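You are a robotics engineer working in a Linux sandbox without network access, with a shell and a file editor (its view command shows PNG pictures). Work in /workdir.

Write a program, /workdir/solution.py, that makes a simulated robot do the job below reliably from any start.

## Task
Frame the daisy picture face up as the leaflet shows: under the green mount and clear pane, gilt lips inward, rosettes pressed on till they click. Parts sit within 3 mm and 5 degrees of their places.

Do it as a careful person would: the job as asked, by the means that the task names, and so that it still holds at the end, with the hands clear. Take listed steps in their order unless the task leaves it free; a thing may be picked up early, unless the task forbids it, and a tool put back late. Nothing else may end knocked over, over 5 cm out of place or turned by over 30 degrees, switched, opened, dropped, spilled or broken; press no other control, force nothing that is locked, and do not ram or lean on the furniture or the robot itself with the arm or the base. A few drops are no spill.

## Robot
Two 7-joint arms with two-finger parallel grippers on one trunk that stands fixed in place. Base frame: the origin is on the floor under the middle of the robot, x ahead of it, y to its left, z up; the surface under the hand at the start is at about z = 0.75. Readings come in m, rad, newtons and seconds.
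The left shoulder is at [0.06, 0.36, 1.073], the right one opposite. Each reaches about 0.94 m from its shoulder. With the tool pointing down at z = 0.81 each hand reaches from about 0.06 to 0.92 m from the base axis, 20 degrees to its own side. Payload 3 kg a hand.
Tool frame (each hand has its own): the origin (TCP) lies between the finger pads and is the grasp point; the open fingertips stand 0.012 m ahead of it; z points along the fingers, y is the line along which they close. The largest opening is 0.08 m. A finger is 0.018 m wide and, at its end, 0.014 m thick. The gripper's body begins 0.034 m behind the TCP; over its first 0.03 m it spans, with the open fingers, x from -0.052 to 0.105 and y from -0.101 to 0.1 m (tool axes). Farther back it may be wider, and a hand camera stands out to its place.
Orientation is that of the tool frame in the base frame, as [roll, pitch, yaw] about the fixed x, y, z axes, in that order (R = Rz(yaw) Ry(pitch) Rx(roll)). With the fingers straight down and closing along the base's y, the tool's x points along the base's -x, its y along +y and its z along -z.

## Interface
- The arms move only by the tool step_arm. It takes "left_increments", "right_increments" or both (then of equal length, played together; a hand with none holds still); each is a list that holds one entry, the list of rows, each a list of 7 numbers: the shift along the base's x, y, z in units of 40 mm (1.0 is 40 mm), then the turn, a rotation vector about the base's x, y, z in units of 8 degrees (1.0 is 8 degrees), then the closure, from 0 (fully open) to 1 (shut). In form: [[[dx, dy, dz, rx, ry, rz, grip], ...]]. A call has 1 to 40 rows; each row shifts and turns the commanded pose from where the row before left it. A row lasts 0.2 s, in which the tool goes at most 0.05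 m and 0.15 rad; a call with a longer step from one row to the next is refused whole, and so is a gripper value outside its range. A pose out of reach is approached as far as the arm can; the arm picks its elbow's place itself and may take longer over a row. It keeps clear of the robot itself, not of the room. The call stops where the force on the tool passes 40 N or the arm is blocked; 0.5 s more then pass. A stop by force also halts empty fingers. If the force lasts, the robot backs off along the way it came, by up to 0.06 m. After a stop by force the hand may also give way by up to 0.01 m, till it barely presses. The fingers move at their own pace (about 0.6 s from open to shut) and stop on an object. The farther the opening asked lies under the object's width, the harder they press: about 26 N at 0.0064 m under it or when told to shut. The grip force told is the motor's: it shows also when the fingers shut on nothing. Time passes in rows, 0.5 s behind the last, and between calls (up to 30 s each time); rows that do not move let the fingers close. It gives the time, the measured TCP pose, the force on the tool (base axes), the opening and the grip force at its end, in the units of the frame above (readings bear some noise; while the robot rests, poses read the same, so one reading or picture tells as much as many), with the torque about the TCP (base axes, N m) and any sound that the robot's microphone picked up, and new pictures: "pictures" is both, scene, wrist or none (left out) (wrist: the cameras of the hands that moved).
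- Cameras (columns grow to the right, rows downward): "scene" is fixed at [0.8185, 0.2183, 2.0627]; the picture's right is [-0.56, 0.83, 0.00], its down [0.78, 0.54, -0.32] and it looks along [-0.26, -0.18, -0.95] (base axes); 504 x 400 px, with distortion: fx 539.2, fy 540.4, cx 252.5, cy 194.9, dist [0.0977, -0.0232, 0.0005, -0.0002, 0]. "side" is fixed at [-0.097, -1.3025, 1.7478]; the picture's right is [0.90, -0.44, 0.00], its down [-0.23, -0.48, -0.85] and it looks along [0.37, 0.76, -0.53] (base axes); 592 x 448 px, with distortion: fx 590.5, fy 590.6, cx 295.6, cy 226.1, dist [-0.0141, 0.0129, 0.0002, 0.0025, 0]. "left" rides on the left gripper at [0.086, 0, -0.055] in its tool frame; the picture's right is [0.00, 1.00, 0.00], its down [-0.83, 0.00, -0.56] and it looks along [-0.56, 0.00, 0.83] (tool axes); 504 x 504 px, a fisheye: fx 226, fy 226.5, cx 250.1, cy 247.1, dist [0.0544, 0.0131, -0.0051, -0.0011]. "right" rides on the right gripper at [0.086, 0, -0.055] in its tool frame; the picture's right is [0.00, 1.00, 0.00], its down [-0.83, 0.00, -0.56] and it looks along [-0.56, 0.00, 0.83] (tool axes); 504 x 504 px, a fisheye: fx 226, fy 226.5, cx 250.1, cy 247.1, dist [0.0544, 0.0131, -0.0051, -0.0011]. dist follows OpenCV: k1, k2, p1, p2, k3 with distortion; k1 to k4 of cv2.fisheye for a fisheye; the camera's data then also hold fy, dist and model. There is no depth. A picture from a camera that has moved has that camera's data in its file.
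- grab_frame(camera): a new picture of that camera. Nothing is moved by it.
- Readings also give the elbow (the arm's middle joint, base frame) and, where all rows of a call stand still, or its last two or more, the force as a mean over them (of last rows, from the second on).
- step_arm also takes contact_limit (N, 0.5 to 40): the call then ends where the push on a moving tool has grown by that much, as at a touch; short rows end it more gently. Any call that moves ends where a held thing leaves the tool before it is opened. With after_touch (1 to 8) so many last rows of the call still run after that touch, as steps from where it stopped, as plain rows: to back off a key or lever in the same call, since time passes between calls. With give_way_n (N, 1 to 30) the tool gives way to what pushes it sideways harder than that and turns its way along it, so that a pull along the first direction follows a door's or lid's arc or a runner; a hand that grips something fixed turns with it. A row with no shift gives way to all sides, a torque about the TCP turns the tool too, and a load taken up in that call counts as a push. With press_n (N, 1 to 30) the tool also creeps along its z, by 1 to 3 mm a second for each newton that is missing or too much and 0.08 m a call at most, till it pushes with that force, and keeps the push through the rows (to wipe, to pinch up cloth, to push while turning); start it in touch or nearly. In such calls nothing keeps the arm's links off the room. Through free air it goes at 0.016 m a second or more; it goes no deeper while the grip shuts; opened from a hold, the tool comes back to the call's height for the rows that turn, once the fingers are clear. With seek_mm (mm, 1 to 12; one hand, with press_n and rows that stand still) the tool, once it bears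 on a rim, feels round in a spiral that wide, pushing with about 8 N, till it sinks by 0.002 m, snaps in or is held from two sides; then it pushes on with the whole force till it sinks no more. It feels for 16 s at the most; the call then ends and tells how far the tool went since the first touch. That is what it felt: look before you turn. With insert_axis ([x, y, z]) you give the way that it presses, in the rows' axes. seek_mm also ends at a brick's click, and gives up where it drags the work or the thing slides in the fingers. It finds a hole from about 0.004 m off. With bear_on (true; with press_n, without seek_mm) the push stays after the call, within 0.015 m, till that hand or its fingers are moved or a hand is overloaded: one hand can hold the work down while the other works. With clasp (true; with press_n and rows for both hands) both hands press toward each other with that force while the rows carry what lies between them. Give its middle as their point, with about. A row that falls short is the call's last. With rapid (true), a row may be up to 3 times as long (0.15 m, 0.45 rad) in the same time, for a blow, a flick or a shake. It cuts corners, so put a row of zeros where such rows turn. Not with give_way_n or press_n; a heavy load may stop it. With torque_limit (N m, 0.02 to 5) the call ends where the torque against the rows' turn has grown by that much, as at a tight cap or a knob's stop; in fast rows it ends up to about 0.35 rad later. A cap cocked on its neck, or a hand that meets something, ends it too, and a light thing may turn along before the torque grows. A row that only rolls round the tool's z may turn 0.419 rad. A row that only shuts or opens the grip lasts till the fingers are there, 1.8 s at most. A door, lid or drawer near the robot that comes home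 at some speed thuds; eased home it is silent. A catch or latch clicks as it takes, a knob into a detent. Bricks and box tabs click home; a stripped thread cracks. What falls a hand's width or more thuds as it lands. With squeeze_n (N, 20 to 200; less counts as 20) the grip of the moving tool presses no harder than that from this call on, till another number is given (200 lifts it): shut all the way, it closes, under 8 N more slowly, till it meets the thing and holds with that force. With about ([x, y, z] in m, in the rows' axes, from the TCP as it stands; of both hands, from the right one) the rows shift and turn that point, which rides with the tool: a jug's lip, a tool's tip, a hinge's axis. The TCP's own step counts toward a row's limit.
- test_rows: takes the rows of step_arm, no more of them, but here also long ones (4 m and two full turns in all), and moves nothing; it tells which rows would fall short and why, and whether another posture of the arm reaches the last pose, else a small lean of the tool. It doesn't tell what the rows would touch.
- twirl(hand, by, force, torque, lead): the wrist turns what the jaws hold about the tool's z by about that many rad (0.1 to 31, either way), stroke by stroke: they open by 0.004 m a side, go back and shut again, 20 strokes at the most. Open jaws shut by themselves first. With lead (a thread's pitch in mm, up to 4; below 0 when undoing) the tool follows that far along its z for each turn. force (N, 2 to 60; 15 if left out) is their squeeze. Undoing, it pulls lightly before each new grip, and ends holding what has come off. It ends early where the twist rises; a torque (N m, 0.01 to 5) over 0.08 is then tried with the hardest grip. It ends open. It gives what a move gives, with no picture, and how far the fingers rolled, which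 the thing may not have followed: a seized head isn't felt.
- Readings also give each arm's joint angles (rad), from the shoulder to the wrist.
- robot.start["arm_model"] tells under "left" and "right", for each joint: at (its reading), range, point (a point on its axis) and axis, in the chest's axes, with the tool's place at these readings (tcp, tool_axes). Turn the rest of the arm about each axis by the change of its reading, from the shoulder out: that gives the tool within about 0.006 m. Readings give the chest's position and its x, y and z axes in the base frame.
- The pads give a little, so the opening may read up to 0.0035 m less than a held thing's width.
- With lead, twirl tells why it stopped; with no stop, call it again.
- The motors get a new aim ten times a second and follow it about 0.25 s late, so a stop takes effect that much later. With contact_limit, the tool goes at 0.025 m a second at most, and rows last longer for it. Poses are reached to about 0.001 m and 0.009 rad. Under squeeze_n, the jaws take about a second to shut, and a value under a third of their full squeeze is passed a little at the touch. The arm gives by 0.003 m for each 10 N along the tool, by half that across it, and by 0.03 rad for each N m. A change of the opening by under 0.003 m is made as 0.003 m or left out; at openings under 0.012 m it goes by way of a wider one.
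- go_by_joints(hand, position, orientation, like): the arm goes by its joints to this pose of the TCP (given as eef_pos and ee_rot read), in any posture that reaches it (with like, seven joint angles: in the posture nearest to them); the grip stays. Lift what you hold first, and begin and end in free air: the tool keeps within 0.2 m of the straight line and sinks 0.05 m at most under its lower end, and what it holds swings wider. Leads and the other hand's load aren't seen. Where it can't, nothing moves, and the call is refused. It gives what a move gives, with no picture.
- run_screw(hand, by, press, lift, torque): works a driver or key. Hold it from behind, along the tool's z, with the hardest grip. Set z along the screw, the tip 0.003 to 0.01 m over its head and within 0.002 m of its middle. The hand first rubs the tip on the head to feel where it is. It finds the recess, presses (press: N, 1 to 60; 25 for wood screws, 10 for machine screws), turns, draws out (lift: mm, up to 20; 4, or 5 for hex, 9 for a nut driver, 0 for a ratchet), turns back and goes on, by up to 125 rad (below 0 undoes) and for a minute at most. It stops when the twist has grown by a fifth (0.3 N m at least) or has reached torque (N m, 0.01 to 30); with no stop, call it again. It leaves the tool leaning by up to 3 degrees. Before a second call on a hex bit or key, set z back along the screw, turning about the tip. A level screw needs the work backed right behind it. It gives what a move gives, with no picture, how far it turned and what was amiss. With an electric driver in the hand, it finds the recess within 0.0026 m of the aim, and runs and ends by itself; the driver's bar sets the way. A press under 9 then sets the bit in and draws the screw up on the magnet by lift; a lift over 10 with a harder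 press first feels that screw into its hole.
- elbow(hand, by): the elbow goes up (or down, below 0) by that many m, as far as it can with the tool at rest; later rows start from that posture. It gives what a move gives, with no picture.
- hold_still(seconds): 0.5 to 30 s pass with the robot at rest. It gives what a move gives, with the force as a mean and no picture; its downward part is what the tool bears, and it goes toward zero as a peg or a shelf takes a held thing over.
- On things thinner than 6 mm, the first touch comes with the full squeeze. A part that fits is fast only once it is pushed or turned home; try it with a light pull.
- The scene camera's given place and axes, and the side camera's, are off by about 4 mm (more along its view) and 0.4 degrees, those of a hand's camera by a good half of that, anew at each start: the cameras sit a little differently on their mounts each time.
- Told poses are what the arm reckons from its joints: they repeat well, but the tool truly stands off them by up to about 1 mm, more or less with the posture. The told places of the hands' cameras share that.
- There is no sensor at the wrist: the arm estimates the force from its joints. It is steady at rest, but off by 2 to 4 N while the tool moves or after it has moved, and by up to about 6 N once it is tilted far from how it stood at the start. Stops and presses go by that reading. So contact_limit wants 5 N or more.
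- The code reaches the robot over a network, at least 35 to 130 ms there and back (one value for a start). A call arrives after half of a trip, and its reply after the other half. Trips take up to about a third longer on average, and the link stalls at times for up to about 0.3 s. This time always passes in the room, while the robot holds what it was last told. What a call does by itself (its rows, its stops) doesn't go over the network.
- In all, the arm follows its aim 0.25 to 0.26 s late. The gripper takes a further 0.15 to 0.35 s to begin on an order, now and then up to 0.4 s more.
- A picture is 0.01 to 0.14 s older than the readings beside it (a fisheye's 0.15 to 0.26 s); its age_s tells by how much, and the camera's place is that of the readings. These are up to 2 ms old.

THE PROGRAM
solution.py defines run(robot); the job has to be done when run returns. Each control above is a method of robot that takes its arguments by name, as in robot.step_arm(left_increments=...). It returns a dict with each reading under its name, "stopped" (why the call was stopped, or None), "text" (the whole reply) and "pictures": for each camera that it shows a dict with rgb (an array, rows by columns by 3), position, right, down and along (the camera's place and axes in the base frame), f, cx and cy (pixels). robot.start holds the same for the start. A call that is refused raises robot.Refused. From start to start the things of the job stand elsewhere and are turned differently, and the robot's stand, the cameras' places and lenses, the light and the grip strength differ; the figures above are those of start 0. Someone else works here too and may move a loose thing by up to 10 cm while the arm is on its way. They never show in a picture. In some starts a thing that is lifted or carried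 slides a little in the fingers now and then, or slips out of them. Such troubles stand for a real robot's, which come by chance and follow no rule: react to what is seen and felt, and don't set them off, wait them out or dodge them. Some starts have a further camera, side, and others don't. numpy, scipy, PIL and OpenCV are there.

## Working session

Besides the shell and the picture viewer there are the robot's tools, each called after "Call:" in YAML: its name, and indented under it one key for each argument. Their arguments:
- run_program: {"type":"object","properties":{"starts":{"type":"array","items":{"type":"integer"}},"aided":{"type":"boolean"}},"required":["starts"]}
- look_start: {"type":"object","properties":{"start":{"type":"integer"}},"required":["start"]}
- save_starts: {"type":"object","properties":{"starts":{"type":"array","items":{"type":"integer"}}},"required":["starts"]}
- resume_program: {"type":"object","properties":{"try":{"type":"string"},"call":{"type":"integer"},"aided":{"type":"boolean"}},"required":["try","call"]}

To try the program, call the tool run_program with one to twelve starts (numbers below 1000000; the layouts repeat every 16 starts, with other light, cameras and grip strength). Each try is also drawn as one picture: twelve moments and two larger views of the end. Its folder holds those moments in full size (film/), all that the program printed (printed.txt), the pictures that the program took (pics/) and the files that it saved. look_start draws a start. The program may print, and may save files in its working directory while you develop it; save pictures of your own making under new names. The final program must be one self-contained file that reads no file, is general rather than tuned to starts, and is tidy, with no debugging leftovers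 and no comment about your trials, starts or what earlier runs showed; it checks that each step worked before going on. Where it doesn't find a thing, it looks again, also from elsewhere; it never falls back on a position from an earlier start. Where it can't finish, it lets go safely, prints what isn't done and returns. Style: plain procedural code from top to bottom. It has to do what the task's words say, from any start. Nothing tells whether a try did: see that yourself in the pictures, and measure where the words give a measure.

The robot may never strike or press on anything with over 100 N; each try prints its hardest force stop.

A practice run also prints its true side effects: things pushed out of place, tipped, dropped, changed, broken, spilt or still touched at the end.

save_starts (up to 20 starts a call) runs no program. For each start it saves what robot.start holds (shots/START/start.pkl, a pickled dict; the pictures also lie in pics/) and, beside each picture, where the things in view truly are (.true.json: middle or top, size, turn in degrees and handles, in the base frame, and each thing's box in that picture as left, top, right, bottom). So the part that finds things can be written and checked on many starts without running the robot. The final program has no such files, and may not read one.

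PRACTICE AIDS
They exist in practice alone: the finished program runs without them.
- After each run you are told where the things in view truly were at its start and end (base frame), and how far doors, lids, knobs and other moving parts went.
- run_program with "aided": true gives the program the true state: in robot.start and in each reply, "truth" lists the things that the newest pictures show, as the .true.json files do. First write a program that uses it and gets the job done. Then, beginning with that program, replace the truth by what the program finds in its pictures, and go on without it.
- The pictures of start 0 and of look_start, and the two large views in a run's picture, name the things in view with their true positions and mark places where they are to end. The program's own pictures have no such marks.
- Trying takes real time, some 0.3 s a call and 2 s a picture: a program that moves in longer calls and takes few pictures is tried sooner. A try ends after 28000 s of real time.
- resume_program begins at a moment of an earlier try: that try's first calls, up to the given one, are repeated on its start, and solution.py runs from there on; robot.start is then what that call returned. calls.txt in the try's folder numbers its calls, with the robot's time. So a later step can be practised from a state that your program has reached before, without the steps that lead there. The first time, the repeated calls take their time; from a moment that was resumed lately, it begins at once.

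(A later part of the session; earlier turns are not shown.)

```bash
cd /workdir && cat src/c1_vision.py src/c2_find.py
```

```text
# ---------------------------------------------------------------- shapes
# A shape is a list of convex solids, each of one material. A body is a shape at a pose.

NOTHING, WOOD, GOLD, SHEETING, MASKED = range(5)


def prism(outline, low, high, material):
    """An upright solid over a counter-clockwise outline: its bounding planes and points along its edges."""
    outline = np.array(outline, float)
    sides = np.roll(outline, -1, axis=0) - outline
    normals = np.column_stack([sides[:, 1], -sides[:, 0], np.zeros(len(sides))]) / np.linalg.norm(sides, axis=1, keepdims=True)
    edges = [(np.append(corner, z), np.append(side, 0)) for corner, side in zip(outline, sides) for z in (low, high)]
    edges += [(np.append(corner, low), (high - low) * UP) for corner in outline]
    points, tangents = [], []
    for start, span in edges:
        count = int(np.ceil(np.linalg.norm(span) / 0.003))
        points += [start + span * (i + 0.5) / count for i in range(count)]
        tangents += [span / np.linalg.norm(span)] * count
    return {'normals': np.vstack([normals, UP, -UP]), 'offsets': np.append((normals[:, :2] * outline).sum(1), [high, -low]),
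            'outline': outline, 'top': high, 'points': np.array(points), 'tangents': np.array(tangents), 'material': material}


def box(middle, half, low, high, material):
    return prism(np.array(middle) + np.array([(1, 1), (-1, 1), (-1, -1), (1, -1)]) * half, low, high, material)


def drum(middle, radius, low, high, material):
    return prism([middle + radius * turned(angle)[:2, 0] for angle in range(0, 360, 15)], low, high, material)


def rail_shape(length):
    """A rail about its middle, with x along it and the gilt lip toward y."""
    strips = ((-0.0095, 0.004, -0.007, 0.0, WOOD), (-0.0109, 0.0074, 0.0, 0.0068, WOOD), (0.0074, 0.0108, 0.0005, 0.006, GOLD))
    return [box((0, (near + far) / 2), (length / 2, (far - near) / 2), *rest) for near, far, *rest in strips]


CORNERS = [np.array([x, y]) for x in (1, -1) for y in (1, -1)]
SHAPE = {
    'long rail': rail_shape(SIZE['long rail'][0]),
    'short rail': rail_shape(SIZE['short rail'][0]),
    'rosette': [drum((0, 0), 0.0142, -0.0053, 0.0033, GOLD)],
    'sheet': [box((0, 0), SHEET[:2] / 2, -0.001, 0.001, SHEETING)],
    'mount': [box(side * (SHEET[:2] - BAND) / 2, np.where(side, BAND, SHEET[:2]) / 2, -0.001, 0.001, SHEETING)
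              for side in np.array([(1, 0), (-1, 0), (0, 1), (0, -1)])],
    'back': [box((0, 0), (0.08, 0.1), BOARD, 0, WOOD)]
    + [box(corner * (0.069, 0.089), (0.0106, 0.0106), 0, BLOCK, WOOD) for corner in CORNERS]
    + [box(corner * (0.07, 0.09), (0.003, 0.003), BLOCK, PEG, MASKED) for corner in CORNERS],
    'cleats': [box((x, 0), (0.006, 0.052), BOARD, 0.001, MASKED) for x in (0.0845, -0.0845)]
    + [box((0, y), (0.042, 0.006), BOARD, 0.001, MASKED) for y in (0.1045, -0.1045)],
    'pins': [box(corner * place, (0.002, 0.002), 0, PIN, NOTHING) for corner in CORNERS for place in ((0.072, 0.045), (0.03, 0.092))],
    'notched blocks': [box(corner * place, half, 0, BLOCK, NOTHING) for corner in CORNERS
                       for place, half in (((0.0723, 0.089), (0.0073, 0.0106)), ((0.069, 0.0923), (0.0106, 0.0073)))],
    'rack': [box((x, 0.25), (0.01, 0.067), BOARD, RACK, MASKED) for x in (0.025, -0.045)],
    'leaflet': [prism([(0.145, BOARD), (0.35, BOARD), (0.28, 0.265)], -0.213, 0.213, MASKED)],
    'board': [box(BOARD_MIDDLE, BOARD_HALF, TABLE, BOARD, NOTHING)],
    'hand': [box((-0.008, 0), (0.044, 0.101), -0.1, -0.034, MASKED), box((0.055, 0), (0.05, 0.045), -0.1, -0.034, MASKED),
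             box((0, 0), (0.06, 0.06), -0.24, -0.1, MASKED)],
    'jaw': [box((0, thick / 2), (0.01, thick / 2), -0.034, end, MASKED) for thick, end in ((0.015, TIP), (0.021, -0.004), (0.028, -0.013))],
    'gripper': [box((-0.012, 0), (0.04, 0.105), -0.15, -0.033, MASKED)],
    'finger': [box((0, 0.008), (0.011, 0.009), -0.012, 0.014, MASKED), box((0, 0.018), (0.013, 0.019), -0.04, -0.002, MASKED)],
}


def body(part):
    return SHAPE[part['kind']], part['p'], part['R']


def fixtures():
    origin, axes = state['frame']
    return [(SHAPE['cleats'] + SHAPE['rack'], origin, axes), (SHAPE['leaflet'], origin, axes @ turned(0, 0, 90))]


def back():
    return SHAPE['back'], *state['frame']


def board():
    return SHAPE['board'], *state['frame']


def sheet_shape(layer):
    return SHAPE.get(SHEETS[layer][0], SHAPE['sheet'])


def next_sheet(middle, axes):
    return sheet_shape(state['laid']), middle, axes


def laid_sheets():
    return [(SHAPE['sheet'], from_frame([0, 0, (layer + 0.5) * SHEET[2]]), state['frame'][1]) for layer in range(state['laid'])]


def racked_sheet(slot):
    return SHAPE['sheet'], from_frame([-0.01, slot, SHEET[1] / 2 - 0.001]), state['frame'][1] @ turned(0, 0, 90)


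def waiting_sheets():
    """The sheets whose turn comes after the present one's."""
    return [racked_sheet(slot) for _, slot in SHEETS[state['laid'] + 1:]]


def fingers_at(shape, position, axes, opening):
    return [(shape, position + side * opening / 2 * axes[:, 1], axes * (side, side, 1)) for side in (1, -1)]


def edge_points(bodies):
    return np.vstack([position + solid['points'] @ axes.T for shape, position, axes in bodies for solid in shape])


def reaches_into(points, bodies, margin):
    for shape, position, axes in bodies:
        local = (points - position) @ axes
        if any((local @ solid['normals'].T < solid['offsets'] + margin).all(axis=1).any() for solid in shape):
            return True
    return False


def clear_of(own, others, margin):
    """Whether some bodies keep a margin from some others and from the table."""
    points = edge_points(own)
    return not (points[:, 2].min() < level(TABLE) + margin or reaches_into(points, others, margin)
                or reaches_into(edge_points(others), own, margin))


def materials_met(origin, rays, bodies):
    """The material that each ray from a point meets first."""
    nearest, met = np.full(len(rays), np.inf), np.full(len(rays), NOTHING)
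    for shape, position, axes in bodies:
        start, directions = (origin - position) @ axes, rays @ axes
        for solid in shape:
            facing = directions @ solid['normals'].T + 1e-15
            crossing = (solid['offsets'] - solid['normals'] @ start) / facing
            enter = np.where(facing < 0, crossing, -np.inf).max(axis=1)
            hit = (0 < enter) & (enter < np.where(facing > 0, crossing, np.inf).min(axis=1)) & (enter < nearest)
            nearest[hit], met[hit] = enter[hit], solid['material']
    return met


# ---------------------------------------------------------------- pictures

def gripper_of(hand):
    return [(SHAPE['gripper'], *tool(hand))] + fingers_at(SHAPE['finger'], *tool(hand), width_held(hand))


def make_view(hand, picture):
    return {'hand': hand, 'picture': picture, 'gripper': gripper_of(hand),
            'rgb': cv2.GaussianBlur(picture['rgb'].astype(np.float32), (0, 0), 0.7) + 4}


def camera(view, correction=None):
    """A view's camera pose, with the shift and the turn found for that camera's mount."""
    picture = view['picture']
    correction = state['mount'][view['hand']] if correction is None else correction
    axes = np.column_stack([picture['right'], picture['down'], picture['along']])
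    return picture['position'] + axes @ correction[:3], axes @ Rotation.from_rotvec(correction[3:]).as_matrix()


def pixels(view, points):
    """Where points show in the fisheye picture, and whether they show at all."""
    picture = view['picture']
    position, axes = camera(view)
    local = (points - position) @ axes
    radius = np.hypot(local[..., 0], local[..., 1]) + 1e-12
    angle = np.arctan2(radius, local[..., 2])
    scale = angle * np.polyval([*picture['dist'][::-1], 1], angle ** 2) / radius
    u, v = picture['f'] * local[..., 0] * scale + picture['cx'], picture['fy'] * local[..., 1] * scale + picture['cy']
    rows, columns = view['rgb'].shape[:2]
    return u, v, (angle < 1.06) & (u > 1) & (u < columns - 2) & (v > 1) & (v < rows - 2)


def colours_at(view, points):
    """The colours at a two-way array of points, and where there are any."""
    u, v, shown = pixels(view, points)
    return cv2.remap(view['rgb'], u.astype(np.float32), v.astype(np.float32), cv2.INTER_LINEAR, borderMode=cv2.BORDER_REPLICATE), shown


def unmasked(view, points, bodies):
    origin = camera(view)[0]
    return (materials_met(origin, (points - origin).reshape(-1, 3), view['gripper'] + bodies) != MASKED).reshape(points.shape[:-1])


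def grid(middle, axes, half, pitch):
    """Points over a rectangle; x counts down the rows and y along the columns."""
    x, y = (pitch * np.arange(-round(reach / pitch), round(reach / pitch) + 1) for reach in half)
    return middle + x[:, None, None] * axes[:, 0] + y[None, :, None] * axes[:, 1]


def balance(view):
    """Scales a view's colours so that the bare board reads one in each of them."""
    points = grid(from_frame([*BOARD_MIDDLE, BOARD]), state['frame'][1], BOARD_HALF - 0.01, 0.01)
    colours, shown = colours_at(view, points)
    outside = (np.abs(to_frame(points)[..., :2]) > (0.1, 0.12)).any(axis=-1)
    bare = colours[shown & outside & unmasked(view, points, fixtures())]
    if len(bare) > 60:
        state['board_colour'][view['hand']] = np.median(bare, axis=0)
    view['rgb'] = view['rgb'] / state['board_colour'][view['hand']]
    return view


def likeness(colours):
    """How much colours look like dark wood and like gold, each from 0 to 1."""
    red, blue = np.log(colours[..., 0] / colours[..., 1]), np.log(colours[..., 2] / colours[..., 1])
    return {WOOD: np.clip((red + 0.62 * blue - 0.02) / 0.06, 0, 1),
            GOLD: np.clip((-blue - 0.1) / 0.2, 0, 1) * np.clip((red + 0.06) / 0.06, 0, 1)}


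# ---------------------------------------------------------------- fitting shapes to pictures

PIXEL = 1 / 226
CONTRAST = np.array([(0, 0, 0), (2.0, -3.5, 0.5), (0.5, 1.5, -2.0), (0, 0, 0)], np.float32)


def trace_edges(view, targets, others, span):
    """Seeks the targets' outlines within some pixels of where they should be.

    Gives the outline points that should show, which of them were found, and for each the plane through
    the camera, in the camera's axes, in which the edge was seen.
    """
    origin, axes = camera(view)
    points = edge_points(targets)
    tangents = np.vstack([solid['tangents'] @ turn.T for shape, _, turn in targets for solid in shape])
    own = np.concatenate([[solid['material']] * len(solid['points']) for shape, _, _ in targets for solid in shape])
    rays = (points - origin) / np.linalg.norm(points - origin, axis=1, keepdims=True)
    outward = np.cross(tangents, rays)
    usable = (own != MASKED) & (np.linalg.norm(outward, axis=1) > 0.2) & pixels(view, points)[2]
    points, tangents, own, rays, outward = (each[usable] for each in (points, tangents, own, rays, outward))
    outward *= PIXEL / np.linalg.norm(outward, axis=1, keepdims=True)
    bodies = view['gripper'] + targets + others
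    met = np.array([materials_met(origin, rays + step * outward, bodies) for step in (-2, -0.05, 0.05, 2)])
    flip = met[2] == own
    met[:, flip], outward[flip] = met[::-1, flip], -outward[flip]
    usable = (met[1] == own) & (met[2] != own) & (met[3] == met[2]) & (met != MASKED).all(axis=0)
    usable &= (own != WOOD) | ((met[2] != GOLD) & (met[0] == WOOD))
    points, tangents, own, rays, outward = (each[usable] for each in (points, tangents, own, rays, outward))
    if len(points) == 0:
        return points, np.zeros(0, bool), points
    steps = np.arange(-span - 1.5, span + 1.6, 0.5)
    colours, shown = colours_at(view, origin + rays[:, None] + steps[:, None] * outward[:, None])
    change, steps = colours[:, :-4] - colours[:, 4:], steps[2:-2]
    fall = np.where(own[:, None] == SHEETING, 2.5 * np.linalg.norm(change / (colours[:, :-4] + colours[:, 4:]), axis=2),
                    np.einsum('nsc,nc->ns', change, CONTRAST[own]))
    peaks = (fall[:, 1:-1] >= fall[:, :-2]) & (fall[:, 1:-1] > fall[:, 2:])
    rating = np.where(peaks, fall[:, 1:-1], 0) * np.exp(-0.5 * (steps[1:-1] / span) ** 2)
    rows, best = np.arange(len(points)), rating.argmax(axis=1) + 1
    before, at, after = (fall[rows, best + k] for k in (-1, 0, 1))
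    offset = steps[best] + 0.25 * (after - before) / np.maximum(2 * at - before - after, 1e-6)
    found = (rating.max(axis=1) > 0) & (at > 0.1) & shown[rows, best + 2]
    planes = np.cross(tangents, rays + offset[:, None] * outward)
    planes *= (np.sign((planes * outward).sum(axis=1)) / np.linalg.norm(planes, axis=1))[:, None]
    return points, found, planes @ axes


def fit(views, targets, others, doubt, spans, mount_doubt=None):
    """Moves the targets as one till their outlines lie on the edges in the pictures.

    The doubt tells how far the first target may be off, along and about its own axes. With a doubt
    about the mount, the camera is corrected too. Gives that target's pose and the share of the outline seen.
    """
    hand, (_, pivot, start_axes) = views[0]['hand'], targets[0]
    scale = np.array([*doubt[:3], *np.radians(doubt[3:]), 0.5])
    if mount_doubt:
        scale = np.array([*scale, *[mount_doubt[0]] * 3, *[np.radians(mount_doubt[1])] * 3])
    guess = np.zeros(len(scale))

    def motion(values):
        shift, spin = (values[:6] * scale[:6]).reshape(2, 3) @ start_axes.T
        return pivot + shift, Rotation.from_rotvec(spin).as_matrix()

    def misfit(values, edges):
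        position, turn = motion(values)
        errors = []
        for view, points, planes in edges:
            origin, axes = camera(view, values[7:] * scale[7:] if mount_doubt else None)
            rays = (position + points @ turn.T - origin) @ axes
            errors.append((planes * rays).sum(axis=1) / np.linalg.norm(rays, axis=1) / PIXEL + values[6] * scale[6])
        return np.concatenate(errors)

    def cost(values, edges, slack):
        errors = misfit(values, edges)
        return np.append(np.sign(errors) * slack * np.sqrt(np.log1p((errors / slack) ** 2)), values)

    for span in spans:
        position, turn = motion(guess)
        moved = [(shape, position + turn @ (place - pivot), turn @ axes) for shape, place, axes in targets]
        traced = [(view, *trace_edges(view, moved, others, span)) for view in views]
        edges = [(view, (points[found] - position) @ turn, planes[found]) for view, points, found, planes in traced]
        guess = least_squares(cost, guess, args=(edges, span / 4), method='lm', xtol=1e-4).x
        if mount_doubt:
            state['mount'][hand] = guess[7:] * scale[7:]
    position, turn = motion(guess)
    expected = sum(len(points) for _, points, _, _ in traced)
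    state['debug'] = (traced, misfit(guess, edges), guess[6] * scale[6])  # DEV
    return (position, turn @ start_axes), (np.abs(misfit(guess, edges)) < 1.0).sum() / max(expected, 30)


# ---------------------------------------------------------------- picking things out of pictures

FIRM = 1e-5
GROUND = ('board', 'cleats', 'pins', 'notched blocks', 'rack')


def mean_over(image, rows, columns):
    return cv2.blur(image.astype(np.float32), (columns, rows), borderType=cv2.BORDER_CONSTANT)


def spot_back(view):
    """The pose of the patch, as large as the back, that is darkest and reddest against its surroundings."""
    best = (-np.inf, None)
    for yaw in range(-15, 16, 5):
        points = grid(np.array([0.6, 0, 0.75 - TABLE]), turned(yaw), (0.4, 0.5), 0.004)
        colours, shown = colours_at(view, points)
        shown &= unmasked(view, points, [])
        logs = np.log(colours)
        rating = np.where(mean_over(shown, 47, 57) > 0.99, np.inf, -np.inf)
        for tone in ((logs[..., 0] - logs[..., 1]) / 0.14, -logs.mean(axis=-1) / 0.4):
            rating = np.minimum(rating, mean_over(tone, 41, 51) - mean_over(tone * shown, 55, 65) / (mean_over(shown, 55, 65) + 1e-6))
        if rating.max() > best[0]:
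            best = (rating.max(), (points[np.unravel_index(rating.argmax(), rating.shape)], turned(yaw)))
    return best[1]


def plan_view(view, height):
    """What a picture shows of wood and of gold around the camera, laid flat at a height in 2 mm squares."""
    origin, axes = camera(view)
    middle = np.array([*(origin + 0.15 * axes[:, 2])[:2], level(height)])
    points = grid(middle, np.eye(3), (0.28, 0.28), 0.002)
    colours, shown = colours_at(view, points)
    shown &= unmasked(view, points, fixtures()[1:])
    shown &= np.linalg.norm(points[..., :2] - origin[:2], axis=-1) < 1.7 * (origin[2] - middle[2])
    looks = likeness(colours)
    return middle, (looks[WOOD] * shown).astype(np.float32), (looks[GOLD] * shown).astype(np.float32)


def peaks_of(rating, least):
    if rating.max() <= least:
        return []
    rows, columns = np.nonzero((rating > least) & (rating >= cv2.dilate(rating, np.ones((9, 9)))))
    return [(float(rating[row, column]), 0.002 * (np.array([row, column, 0]) - [len(rating) // 2] * np.array([1, 1, 0])))
            for row, column in zip(rows, columns)]


def spot_rails(view, height):
    """Guesses at rails: bars of dark wood with a gilt line down one side."""
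    middle, wood, gold = plan_view(view, height)
    found = []
    for yaw in range(0, 180, 3):
        turn = cv2.getRotationMatrix2D((len(wood) // 2, len(wood) // 2), -yaw, 1)
        bar = mean_over(cv2.warpAffine(wood, turn, wood.shape), 3, 7)
        line = mean_over(cv2.dilate(cv2.warpAffine(gold, turn, gold.shape), np.ones((1, 3))), 9, 1)
        for side in (1, -1):
            local = np.minimum(np.roll(bar, side, axis=1), np.roll(np.minimum(2 * line, 1), -5 * side, axis=1))
            for kind in ('long rail', 'short rail'):
                half = int(SIZE[kind][0] / 0.004)
                weakest = cv2.erode(local, np.ones((2 * half - 7, 1)))
                beyond = np.maximum(np.roll(local, half + 7, axis=0), np.roll(local, -half - 7, axis=0))
                rating = 0.6 * mean_over(local, 2 * half + 1, 1) + 0.4 * weakest - 0.4 * beyond
                found += [{'kind': kind, 'rating': value, 'p': middle + turned(yaw) @ offset - 0.007 * UP,
                           'R': turned(yaw + 90 - 90 * side)} for value, offset in peaks_of(rating, 0.55)]
    return found


def spot_rosettes(view):
    """Guesses at rosettes: patches of gold as large as one."""
    middle, _, gold = plan_view(view, 0.0)
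    disc = cv2.getStructuringElement(cv2.MORPH_ELLIPSE, (13, 13)).astype(np.float32)
    rating = cv2.filter2D(cv2.GaussianBlur(gold, (0, 0), 1.5), -1, disc / disc.sum())
    return [{'kind': 'rosette', 'rating': value, 'p': middle + offset, 'R': np.eye(3)} for value, offset in peaks_of(rating, 0.65)]


def round_sheet(inset):
    """Points round a sheet, in its own axes, so far inside its outline."""
    along = np.linspace(-0.85, 0.85, 8)[:, None]
    sides = [normal * (SHEET / 2 - inset) + along * np.abs(np.cross(normal, UP)) * SHEET / 2
             for normal in (turned(yaw)[:, 0] for yaw in (0, 90, 180, 270))]
    return np.vstack(sides)


def sheet_poses(guesses):
    """Poses from rows of x, y, the height of the lowest corner, yaw, pitch and roll, all in the frame's axes."""
    axes = Rotation.from_euler('ZYX', guesses[:, 3:], degrees=True).as_matrix()
    return from_frame(guesses[:, :3] + np.outer(np.abs(axes[:, 2]) @ SHEET / 2, UP)), state['frame'][1] @ axes


def passing(sheet, origin, points):
    """How far outside a sheet's outline the rays from a camera through some points meet its plane."""
    start, rays = (origin - sheet[1]) @ sheet[2], (points - origin) @ sheet[2]
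    return (np.abs(start[:2] - rays[..., :2] * start[2] / (rays[..., 2:] + 1e-12)) - SHEET[:2] / 2).max(axis=-1)


def rate_sheets(views, guesses, margin):
    """How much greener than their surroundings the rims of sheets at these poses look, the other sheets' rims aside."""
    middles, axes = sheet_poses(guesses)
    points = middles[:, None] + np.vstack([round_sheet(min(margin, 0.007)), round_sheet(-margin)]) @ axes.transpose(0, 2, 1)
    rating = np.zeros(len(guesses))
    for view in views:
        colours, shown = colours_at(view, points)
        inside, outside = np.split(np.where(shown, np.log(colours[..., 1] / colours[..., 0]), np.nan), 2, axis=1)
        contrast = np.nan_to_num(np.clip((inside - outside - 0.01) / 0.04, -1, 1))
        for sheet in laid_sheets()[-1:] + waiting_sheets():
            inside, outside = np.split(passing(sheet, camera(view)[0], points), 2, axis=1)
            contrast[(inside < 0.004) & (outside > -0.004)] *= 0.3
        rating += contrast.mean(axis=1)
    return np.where((guesses[:, 2] < TABLE - 0.003) | (guesses[:, 2] > RACK + 0.003), -np.inf, rating)


def spot_sheet(views):
    """Guesses at the pose of a sheet that has fallen, best first, bred from a wide scatter of poses."""
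    random = np.random.default_rng(0)
    spread = random.choice([0.4, 1.0], (30000, 1)) * (0.07, 0, 0, 40, 15, 0)
    guesses = random.normal(0, spread) + random.uniform((0, -0.1, TABLE, 0, 0, -80), (0, 0.45, RACK, 0, 0, 80), spread.shape)
    for margin, kept in ((0.016, 400), (0.012, 250), (0.009, 150), (0.006, 80), (0.004, 40), (0.0025, 20)):
        guesses = guesses[np.argsort(-rate_sheets(views, guesses, margin))[:kept]]
        for _ in range(4):
            offspring = guesses[:, None] + random.normal(0, margin * np.array([0.5, 0.5, 0.5, 300, 300, 300]), (kept, 25, 6))
            offspring[:, 0] = guesses
            rating = rate_sheets(views, offspring.reshape(-1, 6), margin).reshape(kept, -1)
            guesses = offspring[np.arange(kept), rating.argmax(axis=1)]
    state['debug2'] = np.sort(-rating.max(axis=1))  # DEV
    return list(zip(*sheet_poses(guesses[np.argsort(-rating.max(axis=1))])))


def resting(middle, axes, pressed, inset):
    """The pose in which a sheet comes to rest on the kit under a load at an offset from its middle.

    The sheet counts as smaller by an inset. Also tells how far the kit reaches up through the given pose.
    """
    centre, own = to_frame(middle), state['frame'][1].T @ axes
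    stack = [dict(solid, top=(layer + 1) * SHEET[2]) for layer in range(state['laid']) for solid in sheet_shape(layer)]
    ground = stack + SHAPE['back'][:1] + SHAPE['back'][5:] + [solid for name in GROUND for solid in SHAPE[name]]
    supports = []
    for solid in next_sheet(middle, axes)[0]:
        outline = centre[:2] + (solid['outline'] * (1 - 2 * inset / SHEET[:2])) @ own[:2, :2].T
        supports += [(*corner, TABLE) for corner in outline]
        for other in ground:
            area, corners = cv2.intersectConvexConvex(np.float32(1000 * outline), np.float32(1000 * other['outline']))
            supports += [(*corner / 1000, other['top']) for corner in corners[:, 0]] if area > 0 else []
    supports = np.array(supports) - centre + SHEET[2] / 2 * UP
    plane = linprog([*(pressed @ state['frame'][1])[:2], 1], -np.column_stack([supports[:, :2], np.ones(len(supports))]),
                    -supports[:, 2], bounds=[(-2, 2), (-2, 2), (None, None)]).x
    normal = state['frame'][1] @ [-plane[0], -plane[1], 1]
    tilt = Rotation.align_vectors([normal], [axes[:, 2]])[0].as_matrix()
    return (middle + plane[2] * UP, tilt @ axes), (supports @ own[:, 2]).max() / own[2, 2]


def surroundings(part):
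    """All that may hide a part or run into its outline."""
    near = [other for other in state['loose'] + seated() if other is not part and np.linalg.norm(other['p'] - part['p']) < 0.18]
    return fixtures() + [back()] + ([board()] if past_rim(part['p']).any() else []) + laid_sheets() + [body(other) for other in near]


def best_of(fits):
    return max(fits, key=lambda found: found[0])


def fit_part(part, views, spans):
    """Corrects a part's pose from pictures and rates the result by the share of its outline that they bear out.

    Poses in which it lies flat or leans on the board's rim are preferred to others.
    """
    shape, rosette = SHAPE[part['kind']], part['kind'] == 'rosette'

    def fitted(height, axes, height_doubt, tilt_doubts, spans, penalty=0.0):
        doubt = (0.01, 0.01, height_doubt, *tilt_doubts, FIRM if rosette else 5)
        pose, share = fit(views, [(shape, np.array([*part['p'][:2], height]), axes)], surroundings(part), doubt, spans)
        return share - penalty, *pose

    fits = [fitted(part['p'][2], turned(heading(part['R'][:, 0])), 0.01, (FIRM, FIRM), spans, 0.1)]
    _, part['p'], part['R'] = fits[0]
    for height in level(np.array([BOARD, TABLE]) + SIZE[part['kind']][2] / 2):
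        if abs(part['p'][2] - height) < 0.003:
            fits.append(fitted(height, part['R'], FIRM, (FIRM, FIRM), spans[-2:]))
    outward = past_rim(part['p'], 0.004)
    if rosette and 0 < np.linalg.norm(outward) < 0.018:
        fits += [fitted(level(BOARD + 0.002), turned(frame_yaw() + heading(outward), tilt), 0.003, (FIRM, 2), spans[1:]) for tilt in (38, 45)]
    if best_of(fits)[0] < 0.8:
        tilts = [turned(frame_yaw() + yaw, 40) for yaw in (180, 90, -90, 0)] if rosette else [part['R']]
        fits += [fitted(part['p'][2], tilt, 0.01, (15, 15), spans, 0.15) for tilt in tilts]
    share, part['p'], part['R'] = best_of(fits)
    return share


def sunken(part):
    """Whether a part would have to lie inside the frame's plate or the table."""
    x, y, z = to_frame(part['p'])
    return z - SIZE[part['kind']][2] / 2 < (0 if abs(x) < 0.08 and abs(y) < 0.1 else TABLE) - 0.005


def taken_for(guess, part):
    """Whether a guess only repeats a part that is known already."""
    if gaps([footprint(guess)], [footprint(part)]).min() > -0.004:
        return False
    rosettes = (guess['kind'] == 'rosette') + (part['kind'] == 'rosette')
    return rosettes == 2 or guess['rating'] < 0.7 or (rosettes == 0 and abs(guess['R'][:, 0] @ part['R'][:, 0]) > 0.95)


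def pick_out_parts(views):
    """Renews the list of loose parts from pictures."""
    guesses = []
    for view in views:
        guesses += spot_rosettes(view) + spot_rails(view, BOARD + 0.012)
    state['loose'] = []
    for guess in sorted(guesses, key=lambda guess: -guess['rating']):
        if not any(taken_for(guess, part) for part in state['loose'] + seated()):
            state['loose'].append(dict(guess, seen_by=set()))
    for part in state['loose']:
        part['share'] = fit_part(part, views, (10, 5, 2.5, 2))
    likely = sorted((part for part in state['loose'] if part['share'] > 0.5 and not sunken(part)), key=lambda part: -part['share'])
    state['loose'] = [part for kind in SEATS for part in [part for part in likely if part['kind'] == kind][:len(state['free'][kind])]]
```

```bash
cd /workdir && cat src/c3_look.py src/d_plan.py
```

```text
# ---------------------------------------------------------------- looking

NUDGED = (0.002, 0.002, 0.0003, FIRM, FIRM, 0.7)
LOOKOUTS = ((0.52, 0.06, 1.04), (0.42, 0.16, 1.08), (0.62, -0.04, 1.08))
ROUNDS = (
    (('left', -0.04, 0.27, 0), ('left', -0.04, 0.05, -60), ('right', -0.04, -0.1, 0), ('right', -0.04, -0.32, 0), ('right', 0, -0.2, 90)),
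    (('right', -0.06, -0.42, 45), ('right', -0.12, -0.12, 120), ('right', 0.02, 0.02, 0),
     ('left', -0.12, 0.08, -120), ('left', 0.02, 0.2, -90), ('left', -0.06, 0.42, -45)))


def snap(hand):
    state['reading'] = state['robot'].hold_still(seconds=0.5)
    return make_view(hand, state['robot'].grab_frame(camera=hand)['pictures'][hand])


def look_from(hand, point, yaw):
    """A picture from as near to a place as the hand gets with ease."""
    outward = point[:2] - SHOULDER[hand]
    distance = np.linalg.norm(outward)
    travel(hand, np.array([*(SHOULDER[hand] + outward * np.clip(distance, 0.36, 0.77) / distance), point[2]]), yaw)
    return balance(snap(hand))


def find_frame(hand):
    """Finds the frame's back, feels how high its plate lies and corrects the hand's camera on its outline."""
    call_on(hand)
    state['mount'][hand] = np.zeros(6)
    for x, y, z in LOOKOUTS:
        move(hand, (np.array([x, y * SIDE[hand], z]), (0, 0, 0), WIDE))
        view = snap(hand)
        state['frame'] = spot_back(view)
        state['frame'], share = fit([balance(view)], [back()], fixtures(), (0.01, 0.01, 0.005, FIRM, FIRM, 4), (8, 4, 2))
        if share > 0.7:
            break
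    else:
        raise Setback("the frame's back is not to be seen")
    yaws = frame_yaw() + SIDE[hand] * np.array([20, -70, -160])
    views = [look_from(hand, from_frame([0, 0, 0.085]) + 0.035 * turned(yaw)[:, 0], yaw) for yaw in yaws]
    plate = from_frame([0, 0, feel_height(hand, from_frame([0, 0, 0]), yaws[-1], 0.015)])
    pose, share = fit(views, [(SHAPE['back'], plate, state['frame'][1])], fixtures(),
                      (0.01, 0.01, FIRM, FIRM, FIRM, 3), (14, 7, 3, 2), (0.004, 0.5))
    if share < 0.6:
        raise Setback("the frame's back does not show clearly")
    state['frame'] = state['frames'][hand] = pose


def follow_frame(view, others, doubt=NUDGED, spans=(6, 3, 2)):
    """Keeps the frame's pose true to a picture, as the board may have been nudged."""
    targets = [back()] + [body(part) for part in seated()]
    (origin, axes), share = fit([view], targets, fixtures() + laid_sheets() + others, doubt, spans)
    if share > 0.4:
        by, turn = origin - state['frame'][0], axes @ state['frame'][1].T
        state['frames'] = {hand: (pose[0] + by, turn @ pose[1]) for hand, pose in state['frames'].items()}
        state['frame'] = origin, axes


def check_frame():
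    """Looks at the frame from above, in case the board has been pushed."""
    call_on('left')
    set_opening('left', WIDE)
    for height in (0.2, 0.11):
        follow_frame(look_from('left', from_frame([0.02, 0, height]), frame_yaw()), [], (0.01, 0.01, FIRM, FIRM, FIRM, 2), (14, 7, 3, 2))


def find_racked_sheet(slot):
    """The pose of the sheet that stands in a slot, or None."""
    set_opening('left', WIDE)
    shape, middle, axes = racked_sheet(slot)
    for x, y, z in ((0.04, -0.07, 0.225), (0.0, -0.1, 0.2), (-0.04, -0.06, 0.24)):
        view = look_from('left', from_frame([x, slot + y, z]), frame_yaw())
        for off in (0, 0.015, -0.015, 0.03, -0.03):
            sheet = (shape, middle + off * axes[:, 0], axes)
            pose, share = fit([view], [sheet], fixtures(), (0.01, FIRM, 0.002, 2, FIRM, FIRM), (12, 6, 3, 2))
            if share > 0.65 and abs(pose[1][2, 2]) < 0.1:
                return pose
    return None


def fit_fallen_sheet(views, guess):
    """Fits of a sheet near a guess, as it is and as it would rest; over the frame, a pose that cannot rest is rated down."""
    fits = []
    for start, doubt in ((guess, (0.005, 0.005, 0.005, 3, 3, 3)), (resting(*guess, np.zeros(3), 0.0015)[0], (0.005, 0.005, 0.001, 0.5, 0.5, 3))):
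        pose, share = fit(views, [next_sheet(*start)], fixtures(), doubt, (6, 3, 2))
        if np.linalg.norm(to_frame(pose[0])) < 0.06:
            rests = [resting(*pose, np.zeros(3), inset)[0] for inset in (0.003, 0)]
            off = min(np.abs(edge_points([next_sheet(*rest)]) - edge_points([next_sheet(*pose)]))[:, 2].max() for rest in rests)
            share -= np.clip(25 * (off - 0.002), 0, 0.2)
        if all(np.linalg.norm(pose[0] - other) > 0.005 for _, other, _ in laid_sheets() + waiting_sheets()):
            fits.append((share, *pose))
    return fits


def find_fallen_sheet():
    """The pose of the sheet that has left the rack but is not in the frame, or None."""
    call_on('left')
    set_opening('left', WIDE)
    views, guesses = [], []
    for places, needed in ((((0.04, 0.34), (0.04, 0.2), (0.04, 0.04)), 0.86), (((-0.04, -0.08), (-0.06, 0.14), (-0.04, 0.44)), 0.62)):
        views += [look_from('left', from_frame([x, y, 0.24]), frame_yaw()) for x, y in places]
        guesses += spot_sheet(views)[:8]
        share, middle, axes = best_of([found for guess in guesses for found in fit_fallen_sheet(views, guess)] + [(0, None, None)])
        note('  fallen', '%.2f 0' % share, *([mm(to_frame(middle)), np.round(Rotation.from_matrix(axes).as_euler('ZYX', degrees=True), 1)] if share else []))  # DEV
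        if share > needed:
            return middle, axes @ turned(0 if axes[:, 0] @ state['frame'][1][:, 0] > 0 else 180)
    return None


def fit_held_sheet(view, middle, axes, edge):
    """The pose of a sheet that may have slid in the fingers, and the share of its outline seen."""
    slides = [axes @ turned(edge) @ [x, y, 0] for x in (0, 0.009, -0.009) for y in (0, -0.007, -0.014, -0.021, 0.007)]
    fits = [fit([view], [next_sheet(middle + by, axes)], fixtures(), (0.004, 0.004, 0.0005, 0.2, 0.2, 3), (12, 6, 3, 2)) for by in slides]
    return max(fits, key=lambda found: found[1])


def look_at_held_sheet(hand, held, edge):
    """Measures with the other hand's camera how a hand holds the sheet that hangs over the frame."""
    (position, axes), other = tool(hand), other_hand(hand)
    expected, frame = (position + axes @ held[0], axes @ held[1] @ turned(-edge)), state['frames'][other]
    state['parked'][other] = False
    for x, z in ((0.0, 0.23), (0.04, 0.26)):
        move(other, (from_frame([x, 0.15 * SIDE[other], z]), (frame_yaw() - SIDE[other] * (90 + edge % 180 / 2), 0, 0), WIDE))
        view = balance(snap(other))
        view['gripper'] += gripper_of(hand)
        hiding = fixtures() + laid_sheets() + [next_sheet(expected[0] + frame[0] - state['frame'][0], expected[1])]
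        frame, _ = fit([view], [(SHAPE['back'], *frame)], hiding, NUDGED, (6, 3, 2))
        offset = frame[0] - state['frame'][0]
        (middle, own), share = fit_held_sheet(view, expected[0] + offset, expected[1], edge)
        note('  sheet in hand', '%.2f' % share, mm(turned(-edge) @ expected[1].T @ (middle - offset - expected[0])), np.round(Rotation.from_matrix(expected[1].T @ own).as_rotvec(degrees=True), 1), mm(offset))  # DEV
        if share > 0.65:
            break
    park(other)
    check_sheet_held(hand)
    slid = np.abs(edge_points([next_sheet(middle - offset, own)]) - edge_points([next_sheet(*expected)])).max() > 0.003
    return (axes.T @ (middle - offset - position), axes.T @ own @ turned(edge)) if slid and share > 0.5 else held


def survey():
    """Looks over the board till all the loose parts are found, from further places if need be."""
    views = []
    for places in ROUNDS:
        for hand, x, y, yaw in places:
            call_on(hand)
            set_opening(hand, WIDE)
            views.append(look_from(hand, from_frame([x, y, 0.17]), frame_yaw() + yaw))
        pick_out_parts(views)
        if len(state['loose']) == sum(len(seats) for seats in state['free'].values()):
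            break
    state['surveyed'] = True


def look_at_part(hand, part, grasp):
    """Measures a part from close by, just before it is taken."""
    call_on(hand)
    set_opening(hand, 0.06)
    across = turned(grasp['yaw'])[:, 1]
    aside = -0.05 * np.sign(across @ (part['p'] - state['frame'][0])) * across
    views = [look_from(hand, grasp['position'] + offset, grasp['yaw']) for offset in (aside + 0.09 * UP, 0.05 * UP)]
    part['share'] = fit_part(part, views, (10, 5, 2.5, 2))
    still_there = fit(views[-1:], [body(part)], surroundings(part), [FIRM] * 6, (2,))[1] > 0.4
    if part['share'] < 0.55 or not still_there or sunken(part):
        raise Setback(f"the {part['kind']} is not where it was seen")
    part['seen_by'].add(hand)


def look_at_held(plan):
    """Measures the frame and the part that hangs over it in one picture; gives the part's pose in the tool's axes."""
    hand, part, grasp = plan['hand'], plan['part'], plan['grasp']
    view, (position, axes) = balance(snap(hand)), tool(hand)
    turn = axes @ tool_axes((grasp['yaw'], 0, 0)).T
    middle, own = position + turn @ (part['p'] - grasp['position']), turn @ part['R']
    if part['kind'] == 'rosette':
        own, doubt = axes @ DOWN, (0.0005, 0.001, 0.003, FIRM, FIRM, FIRM)
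    else:
        doubt = (0.001, 0.001, 0.003, FIRM, 1.5, 0.7)
    pose, share = fit([view], [(SHAPE[part['kind']], middle, own)], surroundings(part), doubt, (10, 5, 2.5, 2))
    if share < 0.4:
        raise Setback(f"the {part['kind']} does not show in the fingers")
    half = SIZE[part['kind']] / 2 + 0.001
    loose = [body(other) for other in state['loose'] if other is not part]
    follow_frame(view, loose + [([box((0, 0), half[:2], -half[2], half[2], MASKED)], *pose)])
    return axes.T @ (pose[0] - position), axes.T @ pose[1]
# ---------------------------------------------------------------- planning
# Seen from above, each thing is a rectangle: x, y, half length, half width, yaw and the height of its top.

def rectangle(point, half, yaw, top):
    return [point[0], point[1], half[0], half[1], yaw, top]


def gaps(own, others):
    """The free distance from each of some rectangles to each of some others; negative where they overlap."""
    own, others = np.asarray(own, float)[:, None], np.asarray(others, float)[None]
    dx, dy = others[..., 0] - own[..., 0], others[..., 1] - own[..., 1]
    between = np.radians(others[..., 4] - own[..., 4])
    cos, sin = np.abs(np.cos(between)), np.abs(np.sin(between))
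    found = []
    for a, b in ((own, others), (others, own)):
        c, s = np.cos(np.radians(a[..., 4])), np.sin(np.radians(a[..., 4]))
        found.append(np.abs(dx * c + dy * s) - a[..., 2] - b[..., 2] * cos - b[..., 3] * sin)
        found.append(np.abs(dy * c - dx * s) - a[..., 3] - b[..., 2] * sin - b[..., 3] * cos)
    return np.max(found, axis=0)


def half_height(part):
    if part['kind'] == 'rosette':
        return 0.0145 * np.sin(np.radians(lean(part))) + 0.006 * abs(part['R'][2, 2])
    return np.abs(part['R'][2]) @ SIZE[part['kind']] / 2


def footprint(part):
    return rectangle(part['p'], SIZE[part['kind']] / 2, heading(part['R'][:, 0]), part['p'][2] + half_height(part))


def obstacles(but):
    """All that a finger might come down on, but for one part."""
    fixed = [(*BOARD_MIDDLE, *BOARD_HALF, BOARD), (0, 0, 0.081, 0.101, 0.007), (0, 0, 0.089, 0.051, 0.001),
             (0, 0, 0.041, 0.109, 0.001), (-0.01, 0.25, 0.042, 0.067, RACK), (0.25, 0, 0.1, 0.21, 0.26)]
    fixed += [(x, y, 0.012, 0.012, PEG) for x, y, _, _ in SEATS['rosette']]
    found = [rectangle(from_frame([x, y, 0]), half, frame_yaw(), level(top)) for x, y, *half, top in fixed]
    return np.array(found + [footprint(part) for part in state['loose'] + seated() if part is not but])


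def hand_fits(position, yaw):
    """Whether the gripper's body and its camera stay off the leaflet."""
    leaflet = rectangle(from_frame([0.25 + 0.5 * (position[2] + 0.034 - level(BOARD)), 0, 0]), (0.1, 0.21), frame_yaw(), 0)
    camera = position + tool_axes((yaw, 0, 0))[:, 0] * 0.05
    return gaps([rectangle(position, (0.052, 0.102), yaw, 0), rectangle(camera, (0.055, 0.045), yaw, 0)], [leaflet]).min() > 0.004


def approach_opening(kind):
    return SIZE[kind][1] + 0.008


def grasps(part):
    """The ways to take a part from above, best first.

    A firm grasp holds a level part deeply enough to seat it; any other only serves to lay it down afresh.
    """
    kind, tilted = part['kind'], lean(part) > 12
    if kind != 'rosette':
        reach = SIZE[kind][0] / 2 - 0.017
        yaws, offsets = heading(part['R'][:, 0]) + np.array([0, 180]), np.linspace(-reach, reach, 13)
    elif tilted:
        yaws, offsets = heading(part['R'][:, 2]) + np.array([0, 180]), np.linspace(-0.006, 0.006, 7)
    else:
        yaws, offsets = frame_yaw() + np.arange(0, 360, 15), [0.0]
    others = obstacles(part)
    top, bottom = part['p'][2] + half_height(part), part['p'][2] - half_height(part)
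    deepest = max(bottom, level(TABLE)) + 0.0025
    found = []
    for yaw in yaws:
        for offset in offsets:
            along, across = turned(yaw)[:, 0], turned(yaw)[:, 1]
            point = part['p'] + offset * along
            fingers = [rectangle(point + side * (SIZE[kind][1] / 2 + 0.009) * across, (0.009, 0.009), yaw, 0) for side in (1, -1)]
            free = gaps(fingers, others).min(axis=0)
            tip = max([deepest, *(others[free < 0.002, 5] + 0.0015)])
            position = np.array([*point[:2], tip + TIP])
            if top - tip < 0.003 or not hand_fits(position, yaw):
                continue
            room = min([0.008, *free[others[:, 5] + 0.001 > tip]])
            cost = (0.008 - room) * 10 + abs(offset) + (tip - deepest) * 20
            found.append({'position': position, 'yaw': yaw, 'cost': cost, 'firm': not tilted and top - tip > 0.008})
    return sorted(found, key=lambda grasp: grasp['cost'])


def carried_to(part, grasp, point, turn):
    """Where the hand stands once it has turned the part about the vertical and brought it to a point."""
    return point + turned(turn) @ (grasp['position'] - part['p']), grasp['yaw'] + turn


def seatings(part):
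    """The ways to bring a part to a free seat in one go."""
    found = []
    for grasp in grasps(part):
        for hand in HANDS:
            if not grasp['firm'] or not within_reach(hand, grasp['position'], grasp['yaw']):
                continue
            for seat in state['free'][part['kind']]:
                point = from_frame(seat[:3])
                if part['kind'] == 'rosette':
                    turns = frame_yaw() + heading([np.sign(seat[0]), np.sign(seat[1])]) + np.array([0, 90, -90]) - grasp['yaw']
                else:
                    turns = [frame_yaw() + seat[3] - heading(part['R'][:, 0])]
                for turn in turns:
                    position, yaw = carried_to(part, grasp, point, turn)
                    if within_reach(hand, position, yaw) and hand_fits(position, yaw):
                        swing = abs(wrist_turn(hand, position, yaw) - wrist_turn(hand, grasp['position'], grasp['yaw']))
                        cost = grasp['cost'] + 0.2 * np.linalg.norm(point - part['p']) + swing * 1e-4
                        found.append({'action': put_on, 'part': part, 'hand': hand, 'grasp': grasp, 'point': point,
                                      'turn': turn, 'seat': seat, 'cost': cost})
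    return found


def free_spots(part):
    """Places on the board where the part can lie with room for the fingers, nearest first."""
    size, others = SIZE[part['kind']], obstacles(part)[1:]
    yaws = [0] if part['kind'] == 'rosette' else range(0, 360, 30)
    spots = np.array([rectangle(from_frame([x, y, 0]), size / 2 + 0.006, frame_yaw() + yaw, 0) for yaw in yaws
                      for x in np.arange(-0.13, 0.12, 0.02) for y in np.arange(-0.29, 0.3, 0.02)])
    for_fingers = spots.copy()
    for_fingers[:, 2:4] = 0.02, size[1] / 2 + 0.024
    rims = [rectangle(from_frame([x, y, 0]), half, frame_yaw(), 0)
            for x, y, *half in ((-0.27, 0, 0.1, 1), (0, 0.43, 1, 0.1), (0, -0.43, 1, 0.1))]
    spots = spots[(gaps(spots, [*others, *rims]).min(axis=1) > 0) & (gaps(for_fingers, others).min(axis=1) > 0)]
    spots = spots[np.argsort(np.linalg.norm(spots[:, :2] - part['p'][:2], axis=1), kind='stable')]
    return [(np.array([x, y, level(BOARD) + size[2] / 2]), yaw) for x, y, _, _, yaw, _ in spots]


def relayings(part, away_from=None):
    """Ways to lay a part down elsewhere, so that it can be seated from there or is out of another's way."""
    spots = free_spots(part)
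    for grasp in grasps(part):
        for hand in HANDS:
            if not within_reach(hand, grasp['position'], grasp['yaw']):
                continue
            for point, spot_yaw in spots:
                turn = 0 if part['kind'] == 'rosette' else spot_yaw - heading(part['R'][:, 0])
                position, yaw = carried_to(part, grasp, point, turn)
                if not (within_reach(hand, position, yaw) and hand_fits(position, yaw)):
                    continue
                before = dict(part)
                part.update(p=point, R=turned(spot_yaw))
                if away_from is None:
                    useful = any(can_follow(plan, from_here=False) for plan in sorted_by_cost(seatings(part))[:2])
                else:
                    useful = gaps([footprint(part)], [footprint(away_from)]).min() > 0.03
                part.update(before)
                if useful:
                    yield {'action': lay_down, 'part': part, 'hand': hand, 'grasp': grasp, 'point': point, 'turn': turn}
                    break


def draggings(part):
    """Ways to slide a part with the fingertips, never toward the table's edge, to where the fingers can take it."""
    start, along, others = part['p'], part['R'][:, 0], obstacles(part)
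    others = others[others[:, 5] > start[2] - half_height(part) + 0.004]
    least = np.minimum(gaps([footprint(part)], others)[0] - 0.002, 0.004)
    spread, steps = 0.0 if part['kind'] == 'rosette' else 0.03, np.arange(-6, 7) * 0.015
    holds = [(hand, start + side * spread * along + (half_height(part) + TIP) * UP, heading(along) + turn, opening)
             for turn, opening in ((90, spread), (-90, spread), (0, 0), (180, 0)) for side in (0, 1, -1) for hand in HANDS]
    for x, y in sorted(((x, y) for x in steps for y in steps), key=lambda offset: np.hypot(*offset))[1:]:
        by = state['frame'][1] @ [x, y, 0]
        swept = [footprint(dict(part, p=start + share * by)) for share in (0.25, 0.5, 0.75, 1)]
        tips_off = past_rim(start + by).any() and not past_rim(start).any()
        if (x < 0 and to_frame(start + by)[0] < -0.14) or tips_off or (gaps(swept, others) < least).any():
            continue
        part['p'] = start + by
        useful = any(grasp['firm'] and grasp['cost'] < 0.06 for grasp in grasps(part))
        part['p'] = start
        for hand, position, yaw, opening in holds if useful else ():
            if all(within_reach(hand, place, yaw) and hand_fits(place, yaw) for place in (position, position + by)):
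                yield {'action': drag, 'part': part, 'hand': hand, 'grasp': {'position': position, 'yaw': yaw},
                       'point': start + by, 'turn': 0, 'opening': opening}


def sorted_by_cost(plans):
    return sorted(plans, key=lambda plan: plan['cost'])


def carry_height(part, grasp):
    bottom = part['p'][2] - half_height(part)
    tallest = RACK if part['kind'] == 'rosette' else PEG
    return max(level(tallest + 0.012), bottom + 0.02) + grasp['position'][2] - bottom


def times_failed(hand, grasp):
    return sum(hand == tried and np.linalg.norm(grasp['position'] - other['position']) < 0.015
               and abs(wrapped(grasp['yaw'] - other['yaw'])) < 25 for tried, other in state['failed'])


def can_follow(plan, from_here=True):
    """Whether the arm can do a plan without meeting the robot's own body or the end of a joint."""
    hand, part, grasp = plan['hand'], plan['part'], plan['grasp']
    if not from_here:
        return np.linalg.norm(grasp['position'][:2] - SHOULDER[hand]) > 0.33
    if times_failed(hand, grasp) >= 2:
        return False
    call_on(hand)
    way = route(tool(hand)[0], attitude_of(hand)[0], grasp['position'], grasp['yaw'], level(0.07))
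    height = grasp['position'][2] if plan['action'] is drag else carry_height(part, grasp)
    return arm_follows(hand, way + route(grasp['position'], grasp['yaw'], *carried_to(part, grasp, plan['point'], plan['turn']), height))


def choose(kind):
    """The next thing to do toward seating the parts of one kind."""
    parts = [part for part in state['loose'] if part['kind'] == kind]
    refused = set()
    for plan in sorted_by_cost([plan for part in parts for plan in seatings(part)]):
        key = (plan['hand'], id(plan['grasp']))
        if key not in refused and len(refused) < 30 and can_follow(plan):
            return plan
        refused.add(key)
    for part in parts:
        for plan in relayings(part):
            if can_follow(plan):
                return plan
    for part in parts:
        for plan in draggings(part):
            if can_follow(plan):
                return plan
    for part in parts:
        for other in sorted(state['loose'], key=lambda other: gaps([footprint(part)], [footprint(other)]).min()):
            if other is not part and gaps([footprint(part)], [footprint(other)]).min() < 0.025:
                for plan in relayings(other, away_from=part):
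                    if can_follow(plan):
                        return plan
    raise Setback(f'there is no way to take a {kind}')
```

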